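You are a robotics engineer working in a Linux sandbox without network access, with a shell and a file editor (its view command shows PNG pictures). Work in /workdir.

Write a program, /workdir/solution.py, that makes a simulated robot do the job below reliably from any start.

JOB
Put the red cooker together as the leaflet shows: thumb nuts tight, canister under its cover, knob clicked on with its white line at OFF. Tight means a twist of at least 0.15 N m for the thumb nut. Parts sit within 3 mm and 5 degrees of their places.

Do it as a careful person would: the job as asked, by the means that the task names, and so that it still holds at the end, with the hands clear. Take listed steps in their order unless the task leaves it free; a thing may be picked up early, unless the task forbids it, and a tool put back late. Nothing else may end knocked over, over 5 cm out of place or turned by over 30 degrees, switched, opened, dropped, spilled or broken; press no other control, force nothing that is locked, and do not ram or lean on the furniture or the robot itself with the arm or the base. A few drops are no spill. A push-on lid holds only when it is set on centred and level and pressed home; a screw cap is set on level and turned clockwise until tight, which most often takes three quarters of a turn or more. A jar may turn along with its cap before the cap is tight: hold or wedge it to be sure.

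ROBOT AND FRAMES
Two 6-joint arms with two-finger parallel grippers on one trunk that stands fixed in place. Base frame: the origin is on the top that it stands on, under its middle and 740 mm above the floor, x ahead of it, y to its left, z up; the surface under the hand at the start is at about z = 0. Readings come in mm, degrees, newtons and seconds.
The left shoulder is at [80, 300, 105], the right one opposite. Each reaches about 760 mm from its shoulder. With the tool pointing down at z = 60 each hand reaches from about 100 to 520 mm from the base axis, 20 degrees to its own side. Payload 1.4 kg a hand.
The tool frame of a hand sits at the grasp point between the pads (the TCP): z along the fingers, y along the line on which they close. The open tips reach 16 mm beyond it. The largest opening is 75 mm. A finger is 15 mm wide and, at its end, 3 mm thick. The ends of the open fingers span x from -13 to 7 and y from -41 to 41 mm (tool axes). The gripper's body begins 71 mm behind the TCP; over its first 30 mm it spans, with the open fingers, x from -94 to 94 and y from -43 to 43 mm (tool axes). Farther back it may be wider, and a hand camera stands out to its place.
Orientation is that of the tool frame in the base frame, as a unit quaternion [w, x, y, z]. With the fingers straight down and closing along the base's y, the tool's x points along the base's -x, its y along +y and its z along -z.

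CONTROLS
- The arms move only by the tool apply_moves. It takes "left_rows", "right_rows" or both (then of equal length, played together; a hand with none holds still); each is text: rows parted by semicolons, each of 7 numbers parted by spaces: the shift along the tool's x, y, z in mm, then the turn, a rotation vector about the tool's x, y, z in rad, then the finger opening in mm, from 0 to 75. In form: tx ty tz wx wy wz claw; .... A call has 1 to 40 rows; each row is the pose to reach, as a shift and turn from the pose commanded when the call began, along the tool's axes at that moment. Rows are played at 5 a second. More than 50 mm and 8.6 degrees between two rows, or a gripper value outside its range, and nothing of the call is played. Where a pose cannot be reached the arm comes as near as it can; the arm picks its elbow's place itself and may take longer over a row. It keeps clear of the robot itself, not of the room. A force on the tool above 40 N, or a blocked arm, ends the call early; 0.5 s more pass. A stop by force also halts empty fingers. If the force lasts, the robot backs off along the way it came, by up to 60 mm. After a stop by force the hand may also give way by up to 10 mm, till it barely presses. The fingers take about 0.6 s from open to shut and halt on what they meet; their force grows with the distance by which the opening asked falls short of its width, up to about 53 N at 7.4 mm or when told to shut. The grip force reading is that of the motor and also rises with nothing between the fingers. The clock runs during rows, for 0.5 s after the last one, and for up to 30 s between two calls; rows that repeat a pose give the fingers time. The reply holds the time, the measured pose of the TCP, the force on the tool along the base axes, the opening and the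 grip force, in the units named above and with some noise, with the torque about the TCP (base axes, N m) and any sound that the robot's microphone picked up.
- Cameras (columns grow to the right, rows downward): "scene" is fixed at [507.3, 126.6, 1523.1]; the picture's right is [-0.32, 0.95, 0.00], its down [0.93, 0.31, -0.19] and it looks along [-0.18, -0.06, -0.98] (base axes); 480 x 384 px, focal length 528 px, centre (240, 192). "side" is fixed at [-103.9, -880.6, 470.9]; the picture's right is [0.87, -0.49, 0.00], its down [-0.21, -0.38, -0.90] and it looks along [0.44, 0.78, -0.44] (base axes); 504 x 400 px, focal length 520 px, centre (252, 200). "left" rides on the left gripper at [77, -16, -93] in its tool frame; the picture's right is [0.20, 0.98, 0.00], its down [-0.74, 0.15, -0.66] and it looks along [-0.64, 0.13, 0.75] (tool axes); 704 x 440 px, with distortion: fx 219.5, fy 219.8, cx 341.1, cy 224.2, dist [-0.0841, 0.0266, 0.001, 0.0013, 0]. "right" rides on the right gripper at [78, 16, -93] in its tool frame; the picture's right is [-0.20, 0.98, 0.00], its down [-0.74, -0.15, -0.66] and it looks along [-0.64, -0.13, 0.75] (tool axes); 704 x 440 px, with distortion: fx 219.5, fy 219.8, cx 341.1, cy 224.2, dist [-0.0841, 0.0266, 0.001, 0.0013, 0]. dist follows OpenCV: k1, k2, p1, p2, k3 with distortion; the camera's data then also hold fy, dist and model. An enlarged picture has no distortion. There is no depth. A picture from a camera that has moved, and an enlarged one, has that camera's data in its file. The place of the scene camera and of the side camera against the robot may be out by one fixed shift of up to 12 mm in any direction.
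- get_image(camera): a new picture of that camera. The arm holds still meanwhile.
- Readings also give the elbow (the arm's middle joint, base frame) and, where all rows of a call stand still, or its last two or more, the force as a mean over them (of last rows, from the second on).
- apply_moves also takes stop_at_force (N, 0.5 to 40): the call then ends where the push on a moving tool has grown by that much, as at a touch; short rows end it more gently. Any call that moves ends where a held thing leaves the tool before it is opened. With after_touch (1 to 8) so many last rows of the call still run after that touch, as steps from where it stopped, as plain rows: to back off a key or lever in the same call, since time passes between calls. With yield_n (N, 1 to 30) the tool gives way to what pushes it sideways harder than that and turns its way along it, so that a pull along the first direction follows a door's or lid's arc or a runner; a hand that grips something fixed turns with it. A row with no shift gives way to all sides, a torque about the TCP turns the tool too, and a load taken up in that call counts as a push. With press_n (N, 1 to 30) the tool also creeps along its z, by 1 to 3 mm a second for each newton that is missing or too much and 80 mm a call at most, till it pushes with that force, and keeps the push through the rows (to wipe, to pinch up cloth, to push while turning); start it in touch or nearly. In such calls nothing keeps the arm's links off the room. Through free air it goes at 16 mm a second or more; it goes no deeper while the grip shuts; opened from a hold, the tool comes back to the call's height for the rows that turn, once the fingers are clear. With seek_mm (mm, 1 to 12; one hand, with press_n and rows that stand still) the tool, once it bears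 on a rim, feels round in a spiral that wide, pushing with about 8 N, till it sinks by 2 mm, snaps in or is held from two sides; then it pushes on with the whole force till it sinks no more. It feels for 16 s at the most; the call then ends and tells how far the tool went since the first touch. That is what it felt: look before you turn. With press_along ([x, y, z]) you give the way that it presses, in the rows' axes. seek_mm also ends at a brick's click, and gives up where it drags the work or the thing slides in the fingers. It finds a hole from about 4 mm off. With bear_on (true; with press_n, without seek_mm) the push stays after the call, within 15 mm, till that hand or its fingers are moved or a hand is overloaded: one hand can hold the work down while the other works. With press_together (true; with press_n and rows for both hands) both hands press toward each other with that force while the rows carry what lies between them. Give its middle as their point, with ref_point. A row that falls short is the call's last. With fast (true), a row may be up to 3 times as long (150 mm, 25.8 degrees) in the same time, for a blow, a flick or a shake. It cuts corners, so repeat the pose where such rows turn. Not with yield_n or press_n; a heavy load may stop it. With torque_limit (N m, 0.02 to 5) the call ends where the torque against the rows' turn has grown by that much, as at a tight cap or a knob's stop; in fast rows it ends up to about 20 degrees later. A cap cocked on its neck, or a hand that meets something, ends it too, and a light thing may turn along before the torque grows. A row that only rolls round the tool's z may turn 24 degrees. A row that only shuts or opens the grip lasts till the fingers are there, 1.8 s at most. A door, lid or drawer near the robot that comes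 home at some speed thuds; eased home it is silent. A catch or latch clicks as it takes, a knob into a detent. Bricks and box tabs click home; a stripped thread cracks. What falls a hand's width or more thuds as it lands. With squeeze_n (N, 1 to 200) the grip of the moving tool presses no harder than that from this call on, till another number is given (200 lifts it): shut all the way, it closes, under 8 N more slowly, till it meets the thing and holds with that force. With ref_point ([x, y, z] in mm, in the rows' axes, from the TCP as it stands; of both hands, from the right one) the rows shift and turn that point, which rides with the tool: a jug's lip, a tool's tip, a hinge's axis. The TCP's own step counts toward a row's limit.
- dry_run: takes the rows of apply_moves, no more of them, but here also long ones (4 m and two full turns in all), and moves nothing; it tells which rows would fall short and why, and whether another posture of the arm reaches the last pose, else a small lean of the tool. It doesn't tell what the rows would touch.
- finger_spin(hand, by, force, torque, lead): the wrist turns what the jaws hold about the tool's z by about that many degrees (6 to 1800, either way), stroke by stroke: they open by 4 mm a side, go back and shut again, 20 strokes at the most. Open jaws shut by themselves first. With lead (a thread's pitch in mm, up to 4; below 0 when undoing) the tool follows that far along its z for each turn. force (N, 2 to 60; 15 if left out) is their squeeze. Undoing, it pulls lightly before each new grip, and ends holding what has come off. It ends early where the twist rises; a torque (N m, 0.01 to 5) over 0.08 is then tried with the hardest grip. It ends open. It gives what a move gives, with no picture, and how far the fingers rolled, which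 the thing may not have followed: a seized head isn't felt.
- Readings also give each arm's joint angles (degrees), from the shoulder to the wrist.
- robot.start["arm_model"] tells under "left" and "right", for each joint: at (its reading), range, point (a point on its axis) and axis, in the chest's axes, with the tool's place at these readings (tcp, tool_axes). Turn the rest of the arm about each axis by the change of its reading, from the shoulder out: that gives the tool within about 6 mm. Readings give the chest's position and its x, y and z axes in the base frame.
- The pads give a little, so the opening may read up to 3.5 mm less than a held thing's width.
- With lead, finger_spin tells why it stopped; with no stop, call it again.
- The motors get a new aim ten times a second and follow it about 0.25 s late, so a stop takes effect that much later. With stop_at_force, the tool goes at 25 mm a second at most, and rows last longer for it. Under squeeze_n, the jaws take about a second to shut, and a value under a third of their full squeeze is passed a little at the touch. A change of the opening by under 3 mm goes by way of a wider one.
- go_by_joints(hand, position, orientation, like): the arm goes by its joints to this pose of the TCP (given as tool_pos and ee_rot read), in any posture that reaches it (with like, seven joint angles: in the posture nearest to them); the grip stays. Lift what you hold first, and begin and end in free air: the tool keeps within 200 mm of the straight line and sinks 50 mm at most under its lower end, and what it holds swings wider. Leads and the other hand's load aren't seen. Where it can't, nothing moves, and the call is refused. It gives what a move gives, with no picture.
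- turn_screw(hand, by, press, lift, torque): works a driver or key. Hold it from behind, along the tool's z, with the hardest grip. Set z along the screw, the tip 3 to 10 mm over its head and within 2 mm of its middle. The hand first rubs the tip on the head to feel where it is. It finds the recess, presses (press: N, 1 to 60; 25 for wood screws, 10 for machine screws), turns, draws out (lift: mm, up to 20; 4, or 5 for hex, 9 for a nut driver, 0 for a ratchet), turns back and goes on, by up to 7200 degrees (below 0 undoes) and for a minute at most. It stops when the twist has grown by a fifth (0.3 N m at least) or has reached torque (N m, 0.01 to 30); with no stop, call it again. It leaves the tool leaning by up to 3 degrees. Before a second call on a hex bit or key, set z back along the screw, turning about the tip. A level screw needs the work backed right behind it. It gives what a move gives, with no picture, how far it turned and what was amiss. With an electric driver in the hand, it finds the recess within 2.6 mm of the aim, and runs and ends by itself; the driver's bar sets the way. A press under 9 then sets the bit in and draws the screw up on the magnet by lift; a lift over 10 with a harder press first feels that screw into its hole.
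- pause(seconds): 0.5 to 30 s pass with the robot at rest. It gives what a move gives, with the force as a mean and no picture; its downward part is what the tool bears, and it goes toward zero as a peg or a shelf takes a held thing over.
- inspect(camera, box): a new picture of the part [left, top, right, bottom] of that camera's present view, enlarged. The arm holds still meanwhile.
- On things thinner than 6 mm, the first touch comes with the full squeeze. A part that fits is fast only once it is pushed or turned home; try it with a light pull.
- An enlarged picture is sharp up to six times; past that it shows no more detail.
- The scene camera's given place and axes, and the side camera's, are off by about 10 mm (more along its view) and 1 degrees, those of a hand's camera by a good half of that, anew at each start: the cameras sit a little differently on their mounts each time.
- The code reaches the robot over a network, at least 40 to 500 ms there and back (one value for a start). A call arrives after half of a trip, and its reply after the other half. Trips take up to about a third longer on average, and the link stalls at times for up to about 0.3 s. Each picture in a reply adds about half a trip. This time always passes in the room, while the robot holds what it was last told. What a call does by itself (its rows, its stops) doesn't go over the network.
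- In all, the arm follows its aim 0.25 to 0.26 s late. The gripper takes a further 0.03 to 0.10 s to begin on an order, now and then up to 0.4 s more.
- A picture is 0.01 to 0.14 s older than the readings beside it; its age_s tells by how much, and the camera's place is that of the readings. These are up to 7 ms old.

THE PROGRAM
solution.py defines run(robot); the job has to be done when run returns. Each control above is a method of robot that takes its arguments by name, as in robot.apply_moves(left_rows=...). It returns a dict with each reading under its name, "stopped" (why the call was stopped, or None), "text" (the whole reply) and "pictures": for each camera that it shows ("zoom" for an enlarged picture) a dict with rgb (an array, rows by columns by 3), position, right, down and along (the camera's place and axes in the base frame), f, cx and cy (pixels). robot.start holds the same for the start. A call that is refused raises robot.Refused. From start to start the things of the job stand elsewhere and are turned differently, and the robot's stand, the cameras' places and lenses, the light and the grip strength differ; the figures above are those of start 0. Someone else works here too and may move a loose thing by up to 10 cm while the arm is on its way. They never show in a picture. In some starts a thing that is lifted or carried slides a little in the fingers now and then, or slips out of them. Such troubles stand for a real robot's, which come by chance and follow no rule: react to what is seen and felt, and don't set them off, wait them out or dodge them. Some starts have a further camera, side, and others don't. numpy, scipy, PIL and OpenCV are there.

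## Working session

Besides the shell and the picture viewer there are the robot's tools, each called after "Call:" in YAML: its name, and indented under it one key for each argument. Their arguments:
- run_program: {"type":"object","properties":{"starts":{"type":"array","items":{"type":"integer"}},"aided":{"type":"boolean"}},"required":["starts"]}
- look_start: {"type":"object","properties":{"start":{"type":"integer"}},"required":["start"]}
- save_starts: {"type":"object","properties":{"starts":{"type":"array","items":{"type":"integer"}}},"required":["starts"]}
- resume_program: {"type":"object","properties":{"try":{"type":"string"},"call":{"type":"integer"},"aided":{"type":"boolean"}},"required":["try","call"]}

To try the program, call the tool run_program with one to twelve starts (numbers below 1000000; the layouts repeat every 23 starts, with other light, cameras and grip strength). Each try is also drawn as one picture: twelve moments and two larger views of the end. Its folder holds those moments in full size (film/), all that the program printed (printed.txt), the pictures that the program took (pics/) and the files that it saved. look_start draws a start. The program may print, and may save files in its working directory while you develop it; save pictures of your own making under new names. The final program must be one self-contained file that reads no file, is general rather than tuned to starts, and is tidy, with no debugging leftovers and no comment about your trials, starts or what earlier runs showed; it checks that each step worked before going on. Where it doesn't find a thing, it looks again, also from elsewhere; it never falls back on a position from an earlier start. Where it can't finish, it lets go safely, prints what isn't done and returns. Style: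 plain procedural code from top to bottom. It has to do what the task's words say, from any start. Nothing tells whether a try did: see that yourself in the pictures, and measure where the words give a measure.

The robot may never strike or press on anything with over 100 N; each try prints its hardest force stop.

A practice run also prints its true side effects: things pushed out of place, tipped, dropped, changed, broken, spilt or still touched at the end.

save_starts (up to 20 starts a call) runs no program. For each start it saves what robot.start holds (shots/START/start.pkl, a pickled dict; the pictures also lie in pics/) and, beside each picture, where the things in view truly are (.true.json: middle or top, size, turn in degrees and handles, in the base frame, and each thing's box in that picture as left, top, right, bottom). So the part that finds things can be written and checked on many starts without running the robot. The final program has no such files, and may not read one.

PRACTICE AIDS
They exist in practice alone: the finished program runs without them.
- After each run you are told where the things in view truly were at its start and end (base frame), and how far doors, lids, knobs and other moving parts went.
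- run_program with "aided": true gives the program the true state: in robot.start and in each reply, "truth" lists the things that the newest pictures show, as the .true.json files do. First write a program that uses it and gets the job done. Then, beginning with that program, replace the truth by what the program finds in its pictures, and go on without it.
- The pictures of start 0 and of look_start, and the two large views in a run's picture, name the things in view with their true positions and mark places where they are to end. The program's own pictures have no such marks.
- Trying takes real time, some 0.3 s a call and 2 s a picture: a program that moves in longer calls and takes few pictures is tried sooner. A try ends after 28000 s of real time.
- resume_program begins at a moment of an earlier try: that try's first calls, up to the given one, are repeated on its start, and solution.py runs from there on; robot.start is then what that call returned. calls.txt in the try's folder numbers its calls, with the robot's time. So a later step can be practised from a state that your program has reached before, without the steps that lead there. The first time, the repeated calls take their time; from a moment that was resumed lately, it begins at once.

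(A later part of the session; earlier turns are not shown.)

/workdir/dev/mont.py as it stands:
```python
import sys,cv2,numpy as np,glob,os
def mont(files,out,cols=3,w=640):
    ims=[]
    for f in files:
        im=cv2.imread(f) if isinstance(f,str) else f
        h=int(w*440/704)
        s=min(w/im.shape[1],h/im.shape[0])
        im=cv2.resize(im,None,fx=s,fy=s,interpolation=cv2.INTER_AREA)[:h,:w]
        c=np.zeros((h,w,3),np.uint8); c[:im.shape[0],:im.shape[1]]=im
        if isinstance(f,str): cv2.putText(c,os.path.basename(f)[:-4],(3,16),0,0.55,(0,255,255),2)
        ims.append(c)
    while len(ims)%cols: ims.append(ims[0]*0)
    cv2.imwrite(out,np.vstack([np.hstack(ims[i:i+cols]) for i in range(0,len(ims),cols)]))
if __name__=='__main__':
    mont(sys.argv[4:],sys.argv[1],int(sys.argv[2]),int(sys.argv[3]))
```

```bash
cd /workdir; cat src/j_job.py
```

```text
# ---------------------------------------------------------------- close looks

TILTS = [turn(2, a) @ turn(0, 16) @ turn(2, -a) for a in range(0, 360, 60)]


def level(T, kind):
    """The pose set upright about the part's middle."""
    return shift(*carry(T, kind.middle)) @ turn(2, yaw_of(T)) @ shift(*-kind.middle)


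def unrolled(T):
    """A canister's pose, rolled about its axis until its z points up as far as it can."""
    return T @ turn(1, np.degrees(np.arctan2(T[2, 0], T[2, 2])))


def viewpoint(arm, kind, T, grip, height):
    """Joint angles from which to look at a part: over its grip, but aside where it would show edge-on."""
    return hover(arm, T @ grip @ shift(y=-40 * arm.side * on_edge(kind, T) * abs(grip[1, 1])), height)


def likely_poses(kind, T):
    """Poses in which a part may lie that was roughly seen at pose T, and how far to trust them."""
    centre = shift(*kind.middle)
    may_lean = (kind.radius < 50 or over_cooker(T[:3, 3])) and not on_edge(kind, T)
    swings = [EYE] + [D for D in TILTS if may_lean] + [turn(2, a) for a in (-8, -3, 3, 8) if kind.period != ROUND]
    swings += [shift(x, y) for x in (-20, 0, 20) for y in (-20, -9, 9, 20) if kind.radius > 50]
    poses = [T @ centre @ D @ inv(centre) for D in swings] + [shift(z=h) @ T for h in (-20, -13, -6, 6, 13, 20)]
    poses += [pose @ centre @ turn(2, 180) @ inv(centre) for pose in poses if kind.period == 360]
    return poses, stiffness(20, 8 if may_lean else (2, 2, 8))


def look_at(arm, thing, widely=False):
    """Find a thing's pose with a hand's camera, close to where it is thought to be or else more widely."""
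    kind = thing.kind
    if thing.place is not None or (widely and over_cooker(thing.T[:3, 3])):
        look_at_cooker(arm, shift(*carry(inv(cell.cooker.T), thing.T[:3, 3])), 10 if widely else 5, thing)
    if thing.place is not None:
        return
    if widely:
        reach, (guesses, trust) = max(20, 0.35 * kind.radius), likely_poses(kind, thing.T)
    else:
        reach, guesses, trust = 7, [thing.T], stiffness(2, 1) if on_edge(kind, thing.T) else stiffness(5, 8)
    view = snap(arm, carry(thing.T, kind.corners), reach + 4)
    m, behind = showing(kind, thing.T), [t for t in (cell.cooker, *mounted()) if t is not thing]
    fit = sight(view, m, guesses, reach, trust, behind, keep=len(guesses) // 3 + 2)
    if kind is CANISTER:
        fit.T = unrolled(fit.T)
    if tilt_of(fit.T) < 25 and not on_edge(kind, thing.T):
        upright = sight(view, m, [level(fit.T, kind)], 2, stiffness(5, (0.7, 0.7, 5)), behind, keep=1)
        fit = upright if upright.score > fit.score - 0.05 else fit
    if fit.score > (0.38 if widely else 0.3):
        thing.T = by_holes(view, fit.T, behind) if kind is PAN and widely else fit.T
    elif widely:
        review(arm, thing)
        raise Setback(f'the {kind.name} does not lie as it seemed to')
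    else:
        look_at(arm, thing, widely=True)


def holds(arm):
    return max(arm.width - 5, 1.2) < finger_gap(arm) < arm.width + 3


def look_in_hand(arm, also=np.zeros((0, 3))):
    """Find how the held thing lies in the fingers. Gives the picture, which also takes in the further points.

    The farther it would have slid or swung, the more clearly the picture has to say so.
    """
    kind, pads, behind = arm.held.kind, tool(arm) @ shift(z=9.5), [cell.cooker, *mounted()]
    if not holds(arm):
        raise Setback(f'the {kind.name} is not in the fingers')
    was, pinched = tool(arm) @ arm.steady_grip, tool(arm) @ arm.first_grip
    view = snap(arm, np.r_[carry(was, kind.corners), also], 10)
    depth = 16 - carry(arm.first_grip, kind.corners)[:, 2].min()
    sunk = [shift(z=-drop) @ pinched for drop in np.arange(0, np.clip(depth - 1, 1, 21), 5)]
    swung = [pads @ turn(1, a) @ inv(pads) @ was for a in (0, -5, 5, -12, 12)]
    m = showing(kind, was) if over_cooker(was[:3, 3]) and arm.width > 50 else kind.shape
    kept = sight(view, m, [was], 1, stiffness(0.6, 0.5), behind, keep=0)

    def credit(fit):
        mm, degrees = norm(carry(fit.T, kind.middle) - carry(was, kind.middle)), angle_of(inv(was) @ fit.T)
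        doubt = 0.04 + min(mm / 150, 0.08) + min(degrees / 40, 0.2)
        return fit.score if fit is kept else fit.score * min(fit.length / (0.9 * kept.length + 1), 1) - doubt

    fit = max(kept, sight(view, m, [was] + sunk, 8, stiffness(3, 1.5), behind),
              sight(view, m, swung, 8, stiffness(3, 4), behind), key=credit)
    if fit.score < (0.15 if kind.paint == 'black' else 0.25):
        arm.grip = arm.steady_grip = arm.first_grip
        raise Setback(f'the {kind.name} does not lie in the fingers as it should')
    arm.grip = inv(tool(arm)) @ (was @ unrolled(inv(was) @ fit.T) if kind is CANISTER else fit.T)
    if fit is not kept or fit.score > arm.steady_score:
        arm.steady_grip, arm.steady_score = arm.grip, fit.score
    return view


def in_pan(points):
    return abs(points[..., :2]).max(-1) < 106


def look_at_cooker(arm, seat, reach, screen):
    """Find the cooker's pose as this arm has it in its present posture, past the thing that screens the seat."""
    m = assembly()
    broad = screen.kind is PAN or screen.kind is COVER
    if screen.kind.radius < 50:
        m = portion(m, lambda points: in_pan(points) == in_pan(seat[:3, 3]))
    view = snap(arm, carry(cell.cooker.T, m.points), 5)
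    depth = 1.5 if broad else reach / 2
    guesses = [cell.cooker.T @ seat @ shift(z=h) for h in (0, -depth, depth)]
    fit = sight(view, moved(m, inv(seat)), guesses, reach, stiffness((reach, reach, depth), (0.5, 0.5, 1)), [screen])
    if 0 < fit.score < 0.25:
        raise Setback('the cooker is not where it was')
    set_cooker(fit.T @ inv(seat))


def look_at_seat(arm, seat, reach):
    """Find the held thing and the cooker, and then, close up, the very feature that is to take the thing."""
    thing, kind = arm.held, arm.held.kind
    look_at_cooker(arm, seat, reach, thing)
    view = look_in_hand(arm, carry(cell.cooker.T @ seat, kind.corners))
    if kind.radius < 50:
        guide = next(t for t in (cell.cooker, *mounted()) if t.kind is kind.guide)
        m = moved(guide.kind.shape, inv(cell.cooker.T @ seat) @ guide.T)
        m = portion(m, lambda points: norm(points[:, :2]) < kind.radius)
        behind = [t for t in (thing, *mounted()) if t is not guide]
        near, far = [sight(view, m, [cell.cooker.T @ seat], mm, stiffness((mm, mm, 0.05), 0.02), behind, keep)
                     for mm, keep in ((1.2, 0), (4, 2))]
        set_cooker((far if guide.kind is PAN and far.score > near.score + 0.1 else near).T @ inv(seat))


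def off_seat(kind, T, seat):
    """How far a part at pose T is from its seat: sideways, upward at its highest corner, and in degrees."""
    D = inv(cell.cooker.T @ seat) @ T
    twist = 0 if kind.period == ROUND else wrap(yaw_of(D), kind.period)
    D = unrolled(D) if kind is CANISTER else D
    aside, up = (carry(D, kind.middle) - kind.middle)[:2], (carry(D, kind.corners) - kind.corners)[:, 2]
    return np.array([norm(aside), up.max(), np.hypot(twist, tilt_of(D))])


def entered(kind, T, seat):
    """Whether a part at pose T has gone into its seat, or as far onto its peg as it goes freely."""
    return (off_seat(kind, T, seat) < (5, kind.proud + 1.1 if kind.proud else 0.55 * kind.entry, 6)).all()


def sits(arm, thing, seat):
    """Whether a hand's camera shows the thing in its seat."""
    kind = thing.kind
    thing.T = cell.cooker.T @ seat
    look_at_cooker(arm, seat, 5, thing)
    thing.T = cell.cooker.T @ seat
    view = snap(arm, carry(thing.T, kind.corners), 12)
    m, behind = showing(kind, thing.T), [cell.cooker, *mounted()]
    home = sight(view, m, [thing.T], 1, stiffness(1, 0.5), behind, keep=0)
    astray = sight(view, m, [thing.T @ shift(z=h) for h in (0, kind.entry / 2, kind.entry)], 6, stiffness(5, 6), behind)
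    fit = astray if astray.score * min(astray.length / (home.length + 1), 1) > home.score + 0.1 else home
    thing.T = fit.T
    limits = (5.5 if kind is PAN or kind is PRONG else 2.4 if kind is CANISTER else 3 + kind.radius / 100,
              min(0.6 * kind.entry, 2 + kind.radius / 20), 4 if kind is KNOB else 8)
    return fit.score > 0.25 and (off_seat(kind, thing.T, seat) < limits).all()


# ---------------------------------------------------------------- picking up and putting down

def sink(arm, goal, step, push, steer=False):
    """Lower the tool onto a pose in steps, until it is there or bears on something and lags by push mm.

    Gives the height that is left.
    """
    height = left = tool(arm)[2, 3] - goal[2, 3]
    bears = False
    while left > 0.6 and left - height < (push if bears else 3 * push):
        height = height - 2 if left - height > 2 else max(height - step, min(height - 2, 0))
        miss = glide(arm, shift(z=height) @ goal, 4)
        stalls = left - height + miss[2] < 0.6 and (push_on(arm) > 4 or not steer)
        bears, left = stalls or push_on(arm) > 9, height - miss[2]
        if steer and miss[2] > -2:
            make_up(arm, miss * [0.7, 0.7, 0])
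    return left


def rise(arm, height):
    """Go straight up, as far as the joints allow."""
    start = tool(arm)
    follow(arm, [above(arm, start, h) for h in np.linspace(0, height, int(height / 5) + 2)[1:]], 10)


def grasp(plan):
    arm, thing, kind = plan.arm, plan.thing, plan.thing.kind
    depth = carry(thing.T, kind.corners)[:, 2].max() - carry(thing.T @ plan.grip, [0, 0, 16])[2]
    for again in False, True:
        was, near = thing.T, above(arm, thing.T @ plan.grip, min(depth, 20) + 8)
        if on_edge(kind, was) and not again:
            travel(arm, near)
        settle(arm, pose_at(arm, near))
        look_at(arm, thing)
        if angle_of(inv(was) @ thing.T) > 30:
            raise Setback(f'the {kind.name} lies otherwise than it seemed')
        if norm((thing.T - was)[:2, 3]) < 6:
            break
    if sink(arm, thing.T @ plan.grip, 8, 4, steer=True) > 5:
        raise Setback(f'the fingers do not get round the {kind.name}')
    arm.width = plan.width
    set_gap(arm, 0, squeeze_n=200)
    if not holds(arm):
        raise Setback(f'the fingers missed the {kind.name}')
    grip = inv(tool(arm)) @ thing.T
    pinch = grip @ plan.grip
    squared = shift(pinch[0, 3], 0, pinch[2, 3]) @ swing(pinch[:3, 1], EYE[1, :3]) @ shift(*-pinch[:3, 3]) @ grip
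    arm.grip = arm.steady_grip = arm.first_grip = squared
    arm.held, arm.steady_score, thing.place, thing.looks = thing, 0.0, None, 0


def lift(arm):
    rise(arm, lift_of(arm.held.kind, arm.held.T) + 15)
    look_in_hand(arm)


def best_spin(plan):
    """Which of the ways to set the held thing at the plan's end suits the hand best."""
    arm = plan.arm
    for grip in inv(arm.grip), plan.grip:
        cost, end = put_costs(arm, plan.thing, plan.end, plan.seated, (plan.tipped @ grip)[None], np.array([arm.width]))
        if cost[0] < np.inf:
            return inv(plan.end) @ end[0]
    raise Setback(f'there is no room to put the {plan.thing.kind.name} down')


def let_go(arm):
    thing = arm.held
    thing.T = tool(arm) @ arm.grip
    set_gap(arm, arm.width + thing.kind.play)
    arm.held = None


def set_down(plan, by_sight=True):
    arm = plan.arm
    end = plan.end @ best_spin(plan) @ plan.tipped
    travel(arm, hover(arm, end @ inv(arm.grip), 34))
    if by_sight:
        look_in_hand(arm)
    goal = end @ inv(arm.grip)
    settle(arm, shift(z=16) @ goal)
    sink(arm, shift(z=-12) @ goal, 4, 3.5)
    let_go(arm)
    rise(arm, 40)


# ---------------------------------------------------------------- fitting a part

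TIGHT = 0.24
NUDGES = np.array([(0, 0), (0, 0), (0, -1), (0, 1), (0, 0), (-1, 0), (1, 0), (0, -2), (0, 2),
                   (-1, 1), (1, -1), (-1, -1), (1, 1), (-2, 0), (2, 0)])


def engage(arm, seat):
    """Lower the held thing into its seat. Where it stays on the rim, lift it and try again, allowing for how it missed.

    Further tries are nudged aside, first along the camera's view, where it measures worst. The canister goes down
    a little forward, till its end is past the stop behind it.
    """
    thing, kind = arm.held, arm.held.kind
    bias, forward = np.zeros(2), np.array([0, -3.5 * (kind is CANISTER)])

    def goal(height, aside=(0, 0)):
        return cell.cooker.T @ seat @ shift(*aside, height) @ inv(arm.grip)

    if kind is PAN:
        inward = unit((cell.cooker.T - goal(0))[:2, 3])
        travel(arm, hover(arm, shift(*55 * inward) @ goal(0), 50))
    else:
        travel(arm, hover(arm, goal(0), kind.peek + 16))
    look_at_seat(arm, seat, 10)
    for nudge in (NUDGES if abs(arm.grip[0, 1]) > 0.5 else NUDGES[:, ::-1]) * kind.slop:
        hand_at_seat = placed_balls(seat @ inv(arm.grip), hand_balls(arm.side, arm.width))
        if clearance(hand_at_seat, bundle(assembly().hulls)) < -6:
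            raise Setback(f'the {kind.name} has slid too far in the fingers')
        settle(arm, pose_at(arm, above(arm, goal(0), kind.peek)))
        look_at_seat(arm, seat, 3)
        swoop(arm, goal(kind.entry + 2.5, nudge - bias + forward), 0.45 if kind.radius < 50 else 0.7)
        if forward.any():
            sink(arm, goal(16, nudge - bias + forward), 6, 3.5)
            edge_over(arm, goal(17, nudge - bias))
        sink(arm, goal(kind.proud - 2, nudge - bias), 6, 3.5)
        unloaded = cell.cooker.T
        look_at_cooker(arm, seat, 4, thing)
        look_in_hand(arm)
        if entered(kind, tool(arm) @ arm.grip, seat):
            return
        if off_seat(kind, tool(arm) @ arm.grip, seat)[2] < 7:
            bias += 0.5 * np.clip((inv(cell.cooker.T @ seat) @ tool(arm) @ arm.grip)[:2, 3] - nudge, -3, 3)
        set_cooker(unloaded)
        rise(arm, kind.peek - 4)
    raise Setback(f'the {kind.name} does not go into its place')


def twist_on(arm):
    """The torque with which the work holds against a clockwise turn."""
    return cell.reply[arm.name + '_moment'][2]


def stroke_range(arm, nut, seat, grip):
    """The angles about the stud, from the first to the last, through which the hand can turn a nut with ease."""
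    packed = obstacles(without=[nut])

    def cost(a):
        T = cell.cooker.T @ seat @ turn(2, a) @ grip
        return strain(arm, T, 8) if crowding(arm, T, 26 + NUT.play, packed) < np.inf else np.inf

    first = last = 0
    while first - last < 150 and min(cost(first + 15), cost(last - 15)) < (7 if first - last < 60 else 2):
        first, last = (first + 15, last) if cost(first + 15) < cost(last - 15) else (first, last - 15)
    return first, min(last, first - 30)


def screw(arm, seat, grip):
    """Run the held nut down its stud, stroke by stroke with a light grip, and tighten it with a hard one."""
    nut, upright = arm.held, cell.cooker.T @ seat
    first, last = stroke_range(arm, nut, seat, grip)
    centres = {a: (tool(arm) @ arm.grip)[:3, 3] for a in (first, last)}

    def pose(a):
        centre = centres[last] + (centres[first] - centres[last]) * (a - last) / (first - last)
        return shift(*centre - upright[:3, 3]) @ upright @ turn(2, a)

    def sweep(a, b, gap, wait, hold=grip, **options):
        arm.gap = gap
        way = [pose(c) @ hold for c in [a] * wait + list(np.linspace(a, b, int(abs(b - a) / 15.1) + 2)[1:]) + [b]]
        if not follow(arm, joints_at(arm, np.array(way)), 11, **options):
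            raise Setback(f'the {arm.name} arm was held up')
        return way[-1][:3, 3] - tool(arm)[:3, 3]

    def find_centre(a):
        nut.T = pose(a)
        look_at(arm, nut)
        centres[a] = middle_of(nut) - NUT.middle

    nut.T, arm.held = tool(arm) @ arm.grip, None
    sweep(0, last, 0, 0, inv(arm.grip), squeeze_n=18)
    idle, wide = [0.08], arm.width + NUT.play
    for stroke in range(int(360 * (NUT.proud + 3) / (first - last)) + 4):
        if stroke % 4 == 0:
            set_gap(arm, wide)
            find_centre(last)
        miss = sweep(last, first, wide, 3)
        make_up(arm, 0.8 * miss)
        if stroke % 4 == 0:
            find_centre(first)
        if stroke % 4 == 0 or norm(miss) > 2:
            sweep(first, first, wide, 0)
        sweep(first, first - 2.5, 0, 3, squeeze_n=200)
        if not holds(arm):
            raise Setback('the fingers missed the thumb nut')
        a, twists = first - 2.5, [twist_on(arm) - np.median(idle)]
        while 0.08 < twists[-1] < TIGHT and len(twists) < 14:
            sweep(a, a - 1.2, 0, 0)
            a -= 1.2
            twists.append(twist_on(arm) - np.median(idle))
        if twists[-1] >= TIGHT or (len(twists) == 14 and np.median(twists[7:]) > 0.18):
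            set_gap(arm, wide)
            return
        idle.append(min(twist_on(arm), 0.16))
        sweep(a, last, 0, 0, squeeze_n=18)
    raise Setback('the thumb nut does not come tight')


def click_on(arm):
    """Press the held knob down its spindle until it snaps in, and let go of it."""
    start, arm.held.T, arm.held = tool(arm), tool(arm) @ arm.grip, None
    for depth in range(3, 19, 3):
        glide(arm, shift(z=-depth) @ start, 3)
        if 'snap' in cell.reply['text'] or push_on(arm) > 22:
            break
    glide(arm, tool(arm))
    set_gap(arm, arm.width + KNOB.play)


def bed_down(arm, seat):
    """Slide the held canister, which has play along its bay, to its place, and let go of it."""
    for _ in range(4):
        miss = (inv(cell.cooker.T @ seat) @ tool(arm) @ arm.grip)[1, 3]
        if abs(miss) < 0.9:
            break
        edge_over(arm, shift(*-miss * cell.cooker.T[:3, 1]) @ tool(arm))
        look_at_cooker(arm, seat, 3, arm.held)
        look_in_hand(arm)
    let_go(arm)


def insert(plan):
    """Fit the held thing, let go of it and see that it sits as it should."""
    arm, thing, kind = plan.arm, plan.thing, plan.thing.kind
    if plan.begun and kind.proud:
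        seat = min(plan.seat @ kind.spins, key=lambda T: angle_of(inv(cell.cooker.T @ T) @ thing.T))
    else:
        lift(arm)
        seat = plan.seat @ best_spin(plan)
        engage(arm, seat)
    if kind is NUT:
        screw(arm, seat, plan.grip)
    elif kind is KNOB:
        click_on(arm)
    elif kind is CANISTER:
        bed_down(arm, seat)
    else:
        let_go(arm)
    rise(arm, 45 if kind is CANISTER else 28)
    thing.T = cell.cooker.T @ seat
    if kind is PRONG:
        travel(arm, viewpoint(arm, kind, thing.T, plan.grip, 45))
    if not sits(arm, thing, seat):
        raise Setback(f'the {kind.name} does not sit in its place')
    thing.place = seat


def as_planned(plan, seats):
    """Whether a loose thing lies about as the plan has it. With each look, more leeway is given."""
    thing = plan.thing
    thing.looks += 1
    if not plan.begun and any(entered(thing.kind, thing.T, seat) and not holder_of(thing.kind, seat) for seat in seats):
        return False
    change = inv(plan.start) @ thing.T
    return norm(change[:3, 3]) < 8 + 4 * thing.looks and angle_of(change) < 5 + 3 * thing.looks


def move_part(kind, seats):
    """Take one part to its seat, or to a better place on the way there, unless a close look upsets the plan."""
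    set_cooker(shift(*cell.cooker.T[:2, 3]) @ turn(2, yaw_of(cell.cooker.T)))
    if not loose(kind):
        raise Setback(f'no {kind.name} is to be seen')
    plan = plan_step(kind, seats)
    if plan.cost == np.inf:
        cell.berth = max(cell.berth - 4, -5)
        for thing in loose(kind):
            examine(thing)
        raise Setback(f'no hand can bring the {kind.name} to its place')
    arm, thing = plan.arm, plan.thing
    thing.T = plan.start
    park(other(arm))
    arm.gap = wide_gap(kind, thing.T, plan.width)
    travel(arm, viewpoint(arm, kind, thing.T, plan.grip, 55))
    look_at(arm, thing, widely=True)
    plan.begun = plan.seated and entered(kind, thing.T, plan.seat)
    if plan.begun and not kind.proud and sits(arm, thing, plan.seat):
        thing.place = plan.seat
    elif thing.place is not None or as_planned(plan, seats):
        grasp(plan)
        if plan.seated:
            insert(plan)
        else:
            lift(arm)
            set_down(plan)


def stow(arm):
    """Set down what a hand still holds: where it came from, on the free spot that suits it best, or else just below."""
    thing, kind, grips = arm.held, arm.held.kind, inv(arm.grip)[None]
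    spots = [T for rest in kind.rests for T in free_spots(thing, rest)]
    spots.sort(key=lambda T: grip_costs(arm, kind, T, grips, 15)[0][0])
    spots = [thing.T] * (kind is not PRONG) + spots[:20]
    costs = [put_costs(arm, thing, T, False, grips, np.r_[arm.width])[0][0] + 3 * (T is not thing.T) for T in spots]
    if min(costs, default=np.inf) < np.inf:
        plan = Record(arm=arm, thing=thing, end=spots[np.argmin(costs)], tipped=EYE, grip=grips[0], seated=False)
        set_down(plan, by_sight=False)
    else:
        sink(arm, shift(z=-tool(arm)[2, 3]) @ tool(arm), 6, 3.5)
        let_go(arm)
        rise(arm, 40)


def clear_hands():
    """Empty both hands and lift them clear."""
    ask('pause', seconds=1)
    for arm in cell.arms:
        if arm.held and not holds(arm):
            forget(arm.held)
            arm.held = None
        if arm.held:
            rise(arm, 30)
            stow(arm)
        elif tool(arm)[2, 2] < -0.3:
            set_gap(arm, max(arm.gap, finger_gap(arm) + 8))
            rise(arm, 40)


def do_step(kind, seats):
    """Fill the seats. After a setback, clear the hands and look round anew."""
    upset, cell.berth = False, BERTH
    for _ in range(5 * len(seats) + 6):
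        try:
            if upset:
                clear_hands()
            if upset or missing(kind):
                survey([kind])
            upset = False
            move_part(kind, seats)
        except Setback as setback:
            print(f'Setback: {setback}.')
            upset = True
            for arm in cell.arms:
                arm.failures.append(tool(arm))
        if all(holder_of(kind, seat) for seat in seats):
            return True
    return False


def wake(robot):
    cell.robot, cell.lenses = robot, robot.start['pictures']
    cell.arms = [make_arm('left', 1), make_arm('right', -1)]
    cell.things, cell.doubted, cell.fixtures, cell.cooker = [], [], [], None
    cell.berth, cell.random = BERTH, np.random.default_rng(0)
    cell.bare = np.zeros(PLAN.shape[:2], bool)
    cell.scene = cell.given_scene = make_view(cell.lenses['scene']).T
    take_readings(robot.start)
    for arm in cell.arms:
        arm.given_mount = inv(read_pose(robot.start, arm)) @ make_view(cell.lenses[arm.name]).T
        arm.mount = arm.seen_mount = arm.given_mount
        start_afresh(arm)


def get_bearings():
    """Find the cooker, and calibrate the cameras and arms against it."""
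    find_cooker()
    view = cooker_picture(30)
    sightings = [(view, sight(view, COOKER.shape, [cell.cooker.T], 8, stiffness(25, 1.5)))]
    for arm in cell.arms[::-1]:
        park(other(arm))
        sightings = calibrate(arm, sightings)
    park(cell.arms[0])
    find_leaflet()


def take_stock():
    """Find the parts, and note the stands that hold the prongs and the canister."""
    survey(PARTS, closely=False)
    cell.fixtures = [hulls_at(solid(rect(-8, 32, -7, 7), -8, 16), t.T)[0] for t in loose(PRONG) if on_edge(PRONG, t.T)]
    cell.fixtures += [hulls_at(solid(rect(-28, 28, -55, 55), -37, -12), t.T)[0] for t in loose(CANISTER)]


def persist(action):
    """Do something, again if need be. False if it never works out."""
    for _ in range(4):
        try:
            action()
            return True
        except Setback as setback:
            print(f'Setback: {setback}.')
    return False


def run(robot):
    wake(robot)
    todo = list(STEPS)
    if persist(get_bearings) and persist(take_stock):
        while todo and do_step(*todo[0]):
            todo.pop(0)
    if todo:
        persist(clear_hands)
    persist(park_both)
    print('Not fitted: ' + ', '.join(kind.name for kind, _ in todo) + '.' if todo else 'The cooker is put together.')
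```

```bash
cd /workdir; cat dev/sim.py; cat dev/dv.py; cat dev/p65.py; cat dev/ed.py; cat build.sh; ls runs | tail -20
```

```text
"""offline kinematic sim: python3 sim.py seed layouts..."""
from dv import *
import dv,time,json,traceback
KN = {'red cooker': COOKER, 'drip pan': PAN, 'thumb nut': NUT, 'burner base': BASE, 'flame ring': RING, 'burner cap': CAP, 'pot prong': PRONG, 'control knob': KNOB, 'blue gas canister': CANISTER, 'canister cover': COVER}
def truths(s):
    out=[]
    for f in sorted(glob.glob(f'../shots/{s}/pics/*.true.json')):
        d=json.load(open(f))
        for t in (d if isinstance(d,list) else d['things']):
            if not any(t['name']==o['name'] and t['centre']==o['centre'] for o in out): out.append(t)
    return out
def tpose(t):
    k = KN[t['name']]; x, y, z = t['centre']
    if k is COOKER: return shift(x, y) @ turn(2, t['yaw']) @ shift(-46.3)
    return shift(x, y, z) @ turn(2, t['yaw']) @ turn(0,t['tilt'] if t['tilt']>60 else 0) @ shift(*-k.middle)
class Fake:
    Refused=KeyError
    def __init__(s,n): s.start=pickle.load(open(f'../shots/{n}/start.pkl','rb')); s.n=0
def setup(n,seed=0):
    wake(Fake(n)); R=np.random.default_rng(seed*100+n); ts=truths(n)
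    cell.things=[make_thing(KN[t['name']],tpose(t)) for t in ts if t['name'] in KN]; cell.cooker=[t for t in cell.things if t.kind is COOKER][0]
    cell.middle=middle_of(cell.cooker)[1]; cell.foot=np.clip(carry(cell.cooker.T, COOKER.corners)[:, 0].max() + 15, 500, 530)
    cell.bare[:]=(abs(PLAN[...,1]-cell.middle)<570)
    for t in ts:
        if 'board' in t['name']:
            d=(abs(PLAN[...,:2]-t['centre'][:2])-[170,130]).max(-1); cell.bare&=abs(d)>10
    cell.fixtures = [hulls_at(solid(rect(-8, 32, -7, 7), -8, 16), t.T)[0] for t in loose(PRONG)]+[hulls_at(solid(rect(-28, 28, -55, 55), -37, -12), t.T)[0] for t in loose(CANISTER)]
    cell.reply=dict(cell.reply)
    for a in cell.arms:
        if seed: a.offsets=R.normal(0,1,6)*[.6,.6,.6,2,2,2]; a.drift=R.normal(0,3,3)+(links(a.side, READY)[-1] - links(a.side, READY + a.offsets)[-1])[:3, 3]
        a.read=folded(-30); start_afresh(a); a.in_step=True
    return ts
def play(arm,aims,pace=30,**o):
    arm.aim=arm.read=np.array(aims[-1]); cell.reply[arm.name+'_finger_gap']=max(arm.gap,arm.width if arm.gap==0 else 0); return True
def screw(arm,seat,grip):
    f,l=stroke_range(arm,arm.held,seat,grip); OUT.append('s%d'%(f-l)); arm.held.T=cell.cooker.T@seat; arm.held=None; set_gap(arm,40)
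_sink=sink
def sink(arm,goal,step,push,steer=False):
    if arm.held and sys._getframe(1).f_code.co_name=='set_down': goal=shift(z=12)@goal
    if sys._getframe(1).f_code.co_name=='engage': goal=shift(z=2)@goal
    return _sink(arm,goal,step,push,steer)
_sd=set_down
def set_down(plan,s=1): _sd(plan); plan.thing.T=plan.end
_ps=plan_step
def plan_step(kind,seats):
    p=_ps(kind,seats)
    if p.cost<1e9: OUT.append('%s%s:%s%.0f/%d'%('' if p.seated else '~',kind.name.split()[-1][:4],p.arm.name[0].upper(),p.cost,np.degrees(np.arcsin(-p.grip[2, 0])).round()))
    return p
class Setback(Exception):
    def __init__(s,t): OUT.append('<<%s @%s>>'%(t,'/'.join(f.name for f in traceback.extract_stack()[-4:-1]))); super().__init__(t)
def survey(*a,**k):
    for a in cell.arms: park(a)
nop=lambda *a,**k:None
OUT=[]
vars(dv).update(play=play,screw=screw,sink=sink,set_down=set_down,plan_step=plan_step,Setback=Setback,survey=survey,review=nop,print=nop,ask=nop,look_at=nop,look_in_hand=nop,look_at_cooker=nop,look_at_seat=nop,sits=lambda *a:True,click_on=lambda arm,*a:let_go(arm))
if __name__=='__main__':
    only=os.environ.get('ONLY')
    for n in sys.argv[2:]:
        setup(int(n),int(sys.argv[1])); OUT.clear(); t0=time.time()
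        for kind,seats in STEPS:
            if missing(kind): OUT.append('(no %s)'%kind.name); continue
            if only and kind.name.split()[-1] not in only or not do_step(kind,seats):
                if not only or kind.name.split()[-1] in only: OUT.append('FAILED')
                for th,s in zip(loose(kind),[s for s in seats if not holder_of(kind,s)]): th.place=s; set_cooker(cell.cooker.T)
                for a in cell.arms: a.held=None
        o=[x for i,x in enumerate(OUT) if not x.startswith('<<') or x not in OUT[:i]]
        print(n,'%.0fs'%(time.time()-t0),' '.join(o)[:700],flush=True)
import pickle,glob,sys,os
os.environ.setdefault('OPENBLAS_NUM_THREADS','1')
for _f in sorted(glob.glob('/workdir/src/[a-y]_*.py')): exec(compile(open(_f).read(),_f,'exec'))
from mont import mont
np.set_printoptions(precision=2,suppress=True,linewidth=200)
def draw(view,m,T,blockers=(),im=None,col=(0,255,0),s=2):
    if im is None: im=cv2.resize((255*(view.rgb[...,::-1]/255.)**0.7).astype(np.uint8),None,fx=s,fy=s,interpolation=cv2.INTER_CUBIC)
    e=visible_edges(view,m,T,blockers)
    for p in e.pixels: cv2.circle(im,tuple(np.round(((p+.5)*s-.5)*4).astype(int).tolist()),5,col,-1,cv2.LINE_AA,2)
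    return im
def load(run): return pickle.load(open(f'/workdir/runs/{run}/log.pkl','rb'))
def truth_pose(L,name,k=0):
    t=[t for t in L[0][2]['truth'] if t['name']==name][k]
    return shift(*t['centre'][:2],t['centre'][2]-t['size'][2]/2 if name!='red cooker' else 0)@turn(2,t['yaw'])
def zooms(L):
    out=[];last=None
    for i,(n,k,r) in enumerate(L):
        if 'left_tool_pos' in r: last=r
        if n=='inspect':
            v=make_view(r['pictures']['zoom']); v.cam=k['camera']; v.r=last; v.i=i; v.box=k['box']; out.append(v)
    return out
def toolpose(r,h):
    q=r[h+'_ee_rot']; T=shift(*r[h+'_tool_pos']); T[:3,:3]=Rotation.from_quat([*q[1:],q[0]]).as_matrix(); return T
def ortho(view,T,x0,x1,y0,y1,z,s=4,grid=10):
    X,Y=np.meshgrid(np.arange(x0,x1,1/s),np.arange(y1,y0,-1/s))
    px=project(view,carry(T,np.stack([X,Y,X*0+z],-1))).astype(np.float32)
    im=cv2.remap((255*(view.rgb[...,::-1]/255.)**0.7).astype(np.uint8),px,None,cv2.INTER_CUBIC); o=im.copy()
    for x in range(int(np.ceil(x0/grid))*grid,int(x1),grid):
        u=int((x-x0)*s); cv2.line(o,(u,0),(u,9999),(255,255,0),1)
    for y in range(int(np.ceil(y0/grid))*grid,int(y1),grid):
        v=int((y1-y)*s); cv2.line(o,(0,v),(9999,v),(255,255,0),1)
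    im=cv2.addWeighted(im,.75,o,.25,0)
    for x in range(int(np.ceil(x0/grid/2))*grid*2,int(x1),grid*2): cv2.putText(im,str(x),(int((x-x0)*s)-8,12),0,.4,(0,255,255),1)
    for y in range(int(np.ceil(y0/grid/2))*grid*2,int(y1),grid*2): cv2.putText(im,str(y),(0,int((y1-y)*s)+4),0,.4,(0,255,255),1)
    return im

def rviews(run):
    """views of a run made with the harness, by call number"""
    run=glob.glob(f'/workdir/runs/{run}')[0]; L=pickle.load(open(run+'/log.pkl','rb'))
    Z=sorted(glob.glob(run+'/pics/*zoom.png'),key=lambda s:int(s.split('/')[-1].split('_')[0])); C=[e[0] for e in L if e[1]=='inspect' and 'refused' not in e[3]]; Z=dict(zip(C,Z[-len(C):]))
    out={}; last=None
    for e in L:
        if 'left_tool_pos' in e[3]: last=e[3]
        if e[1]=='inspect' and e[0] in Z:
            v=make_view(dict(e[3]['pictures']['zoom'],rgb=cv2.imread(Z[e[0]])[...,::-1])); v.cam=e[2]['camera']; v.r=last; v.state=e[4]; v.n=e[0]; v.given=v.T; v.who=[x[2] for x in L if x[0]==e[0] and x[1]=='fit']; out[e[0]]=v
    return L,out
class Upk(pickle.Unpickler):
    def persistent_load(self,i): return next((k for k in globals().values() if isinstance(k,Record) and getattr(k,'name',0)==i and hasattr(k,'paint')),None)
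def restore(run,n=None):
    run=glob.glob(f'/workdir/runs/{run}')[0]; fs=sorted(glob.glob(run+'/ck*.pkl')); fs=[f for f in fs if n is None or int(f[-8:-4])<=n] or fs[:1]
    vars(cell).update(Upk(open(fs[-1],'rb')).load()); cell.berth=3; cell.doubted=[]; cell.random=np.random.default_rng(0)
    for t in cell.things: t.looks=0
    for a in cell.arms: vars(a).update({**vars(make_arm(a.name,a.side)),**vars(a)})
def dress(v):
    arm=v.arm=next((a for a in cell.arms if a.name==v.cam),None); v.screens=[]; cell.reply=v.r
    if arm:
        arm.read=v.read=joints_for(arm.side,v.given@inv(arm.given_mount)); v.screens=hulls_at(finger_hulls(finger_gap(arm)),inv(arm.mount))
    v.T=eye_of(arm); return v
def tw(T): return to_twist(T)*[1,1,1,57.3,57.3,57.3]

def mosaic(run):
    """the 25 scene tiles of a run as one view (cached)"""
    run=os.path.basename(glob.glob(f'/workdir/runs/{run}')[0]); f=f'/workdir/tmp/mos_{run}.pkl'
    if os.path.exists(f): return pickle.load(open(f,'rb'))
    L=pickle.load(open(f'/workdir/runs/{run}/log.pkl','rb')); lens=L[0][3]['pictures']['scene']
    Z=sorted(glob.glob(f'/workdir/runs/{run}/pics/*zoom.png'),key=lambda s:int(s.split('/')[-1].split('_')[0]))
    im=np.zeros((1843,2304,3),np.uint8)
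    I=[e for e in L if e[1]=='inspect']; k0=[e[2]['box'] for e in I].index([0,0,100,80])
    for z,e in list(zip(Z,I))[k0:k0+25]:
        p=e[3]['pictures']['zoom']; s=4.8*lens['f']/p['f']
        M=np.array([[s,0,lens['cx']*4.8-.5-s*(p['cx']-.5)],[0,s,lens['cy']*4.8-.5-s*(p['cy']-.5)]])
        cv2.warpAffine(cv2.imread(z)[...,::-1].copy(),M,(2304,1843),im,cv2.INTER_NEAREST,cv2.BORDER_TRANSPARENT)
    out=dict(lens,rgb=im,f=4.8*lens['f'],cx=4.8*lens['cx'],cy=4.8*lens['cy']),L[0][3],[e[3] for e in L if e[0]<I[k0][0] and 'left_tool_pos' in e[3]][-1]
    pickle.dump(out,open(f,'wb')); return out
from dv import *
for run,n in (('038_start221',98),('038_start244',118),('030_start129',475)):
    restore(run,n); ring=loose(RING)[0]; Lf,Rt=cell.arms
    print(run,Lf.parked[0],Rt.parked[0])
    for b in (-45,-25,0,20):
        Lf.parked=folded(b)
        c,T=pick_costs(Rt,ring,ring.T,RING.grips,RING.widths); c=c+RING.dislike; k=c.argmin()
        q=joints_at(Rt,T[k]@RING.grips[k])
        print('  ',b,np.isfinite(c).sum(),c[k].round(1),RING.widths[k],LEANS[k%len(LEANS)],q.round(),np.round(room(Rt,q,hand_balls(-1,33),obstacles([ring]),True)))
L=pickle.load(open('../runs/038_start221/log.pkl','rb'))+pickle.load(open('../runs/038_start244/log.pkl','rb'))
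for e in L:
    if e[1]=='apply_moves' and "robot's body" in e[3]['text']:
        A=links(1,e[4][0][0])[-1]; rows=[np.array(r.split(),float) for r in e[2]['left_rows'].split(';')]
        print(e[0],A[:3,3].round(),*[(A@from_twist(r[:6]))[:3,3].round() for r in rows],'->',e[3]['left_tool_pos'],rows[0][6],[l[50:] for l in e[3]['text'].split('\n') if 'body' in l][0].replace("the arm would meet the robot's body",''))
import glob
def _p(p): return glob.glob('/workdir/src/'+p+'_*.py')[0] if len(p)==1 else p
def sub(p,a,b):
    p=_p(p); s=open(p).read(); assert a in s,(p,a); open(p,'w').write(s.replace(a,b))
def between(p,a,b,new):
    p=_p(p); s=open(p).read(); i=s.index(a); j=s.index(b,i) if b else len(s); open(p,'w').write(s[:i]+new+s[j:])
def func(new):
    """replace the top-level function that new begins with"""
    import re
    name=re.match(r'def (\w+)',new.lstrip()).group(1)
    for p in glob.glob('/workdir/src/*.py'):
        s=open(p).read(); m=re.search(r'^def '+name+r'\(.*?(?=\n\n\n\S|\n*\Z)',s,re.S|re.M)
        if m: open(p,'w').write(s[:m.start()]+new.strip()+s[m.end():]); return
    raise KeyError(name)
def drop(name):
    import re
    for p in glob.glob('/workdir/src/*.py'):
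        s=open(p).read(); m=re.search(r'^def '+name+r'\(.*?(\n\n\n(?=\S)|\Z)',s,re.S|re.M)
        if m: open(p,'w').write((s[:m.start()]+s[m.end():]).rstrip()+'\n'); return
    raise KeyError(name)
#!/bin/bash
# build.sh final | build.sh [run call [experiment.py]]
cd /workdir; cat src/[a-y]_*.py > solution.py
[ "$1" = final ] && exit
cat dev/z_debug.py >> solution.py
if [ -n "$2" ]; then echo "RESUME = ('$1', $2)" >> solution.py; else echo "RESUME = None" >> solution.py; fi
[ -n "$ONLY" ] && echo "STEPS[:] = [s for s in STEPS if s[0].name.split()[-1] in '$ONLY'.split()]" >> solution.py
[ -n "$3" ] && cat dev/xl.py dev/$3 >> solution.py
python3 -c "import solution"
036_start211
036_start216
036_start218
036_start94
036_start97
037_start230
037_start232
037_start234
037_start236
037_start238
037_start240
037_start242
037_start244
037_start246
037_start248
037_start250
037_start252
038_start221
038_start244
038_start252
```

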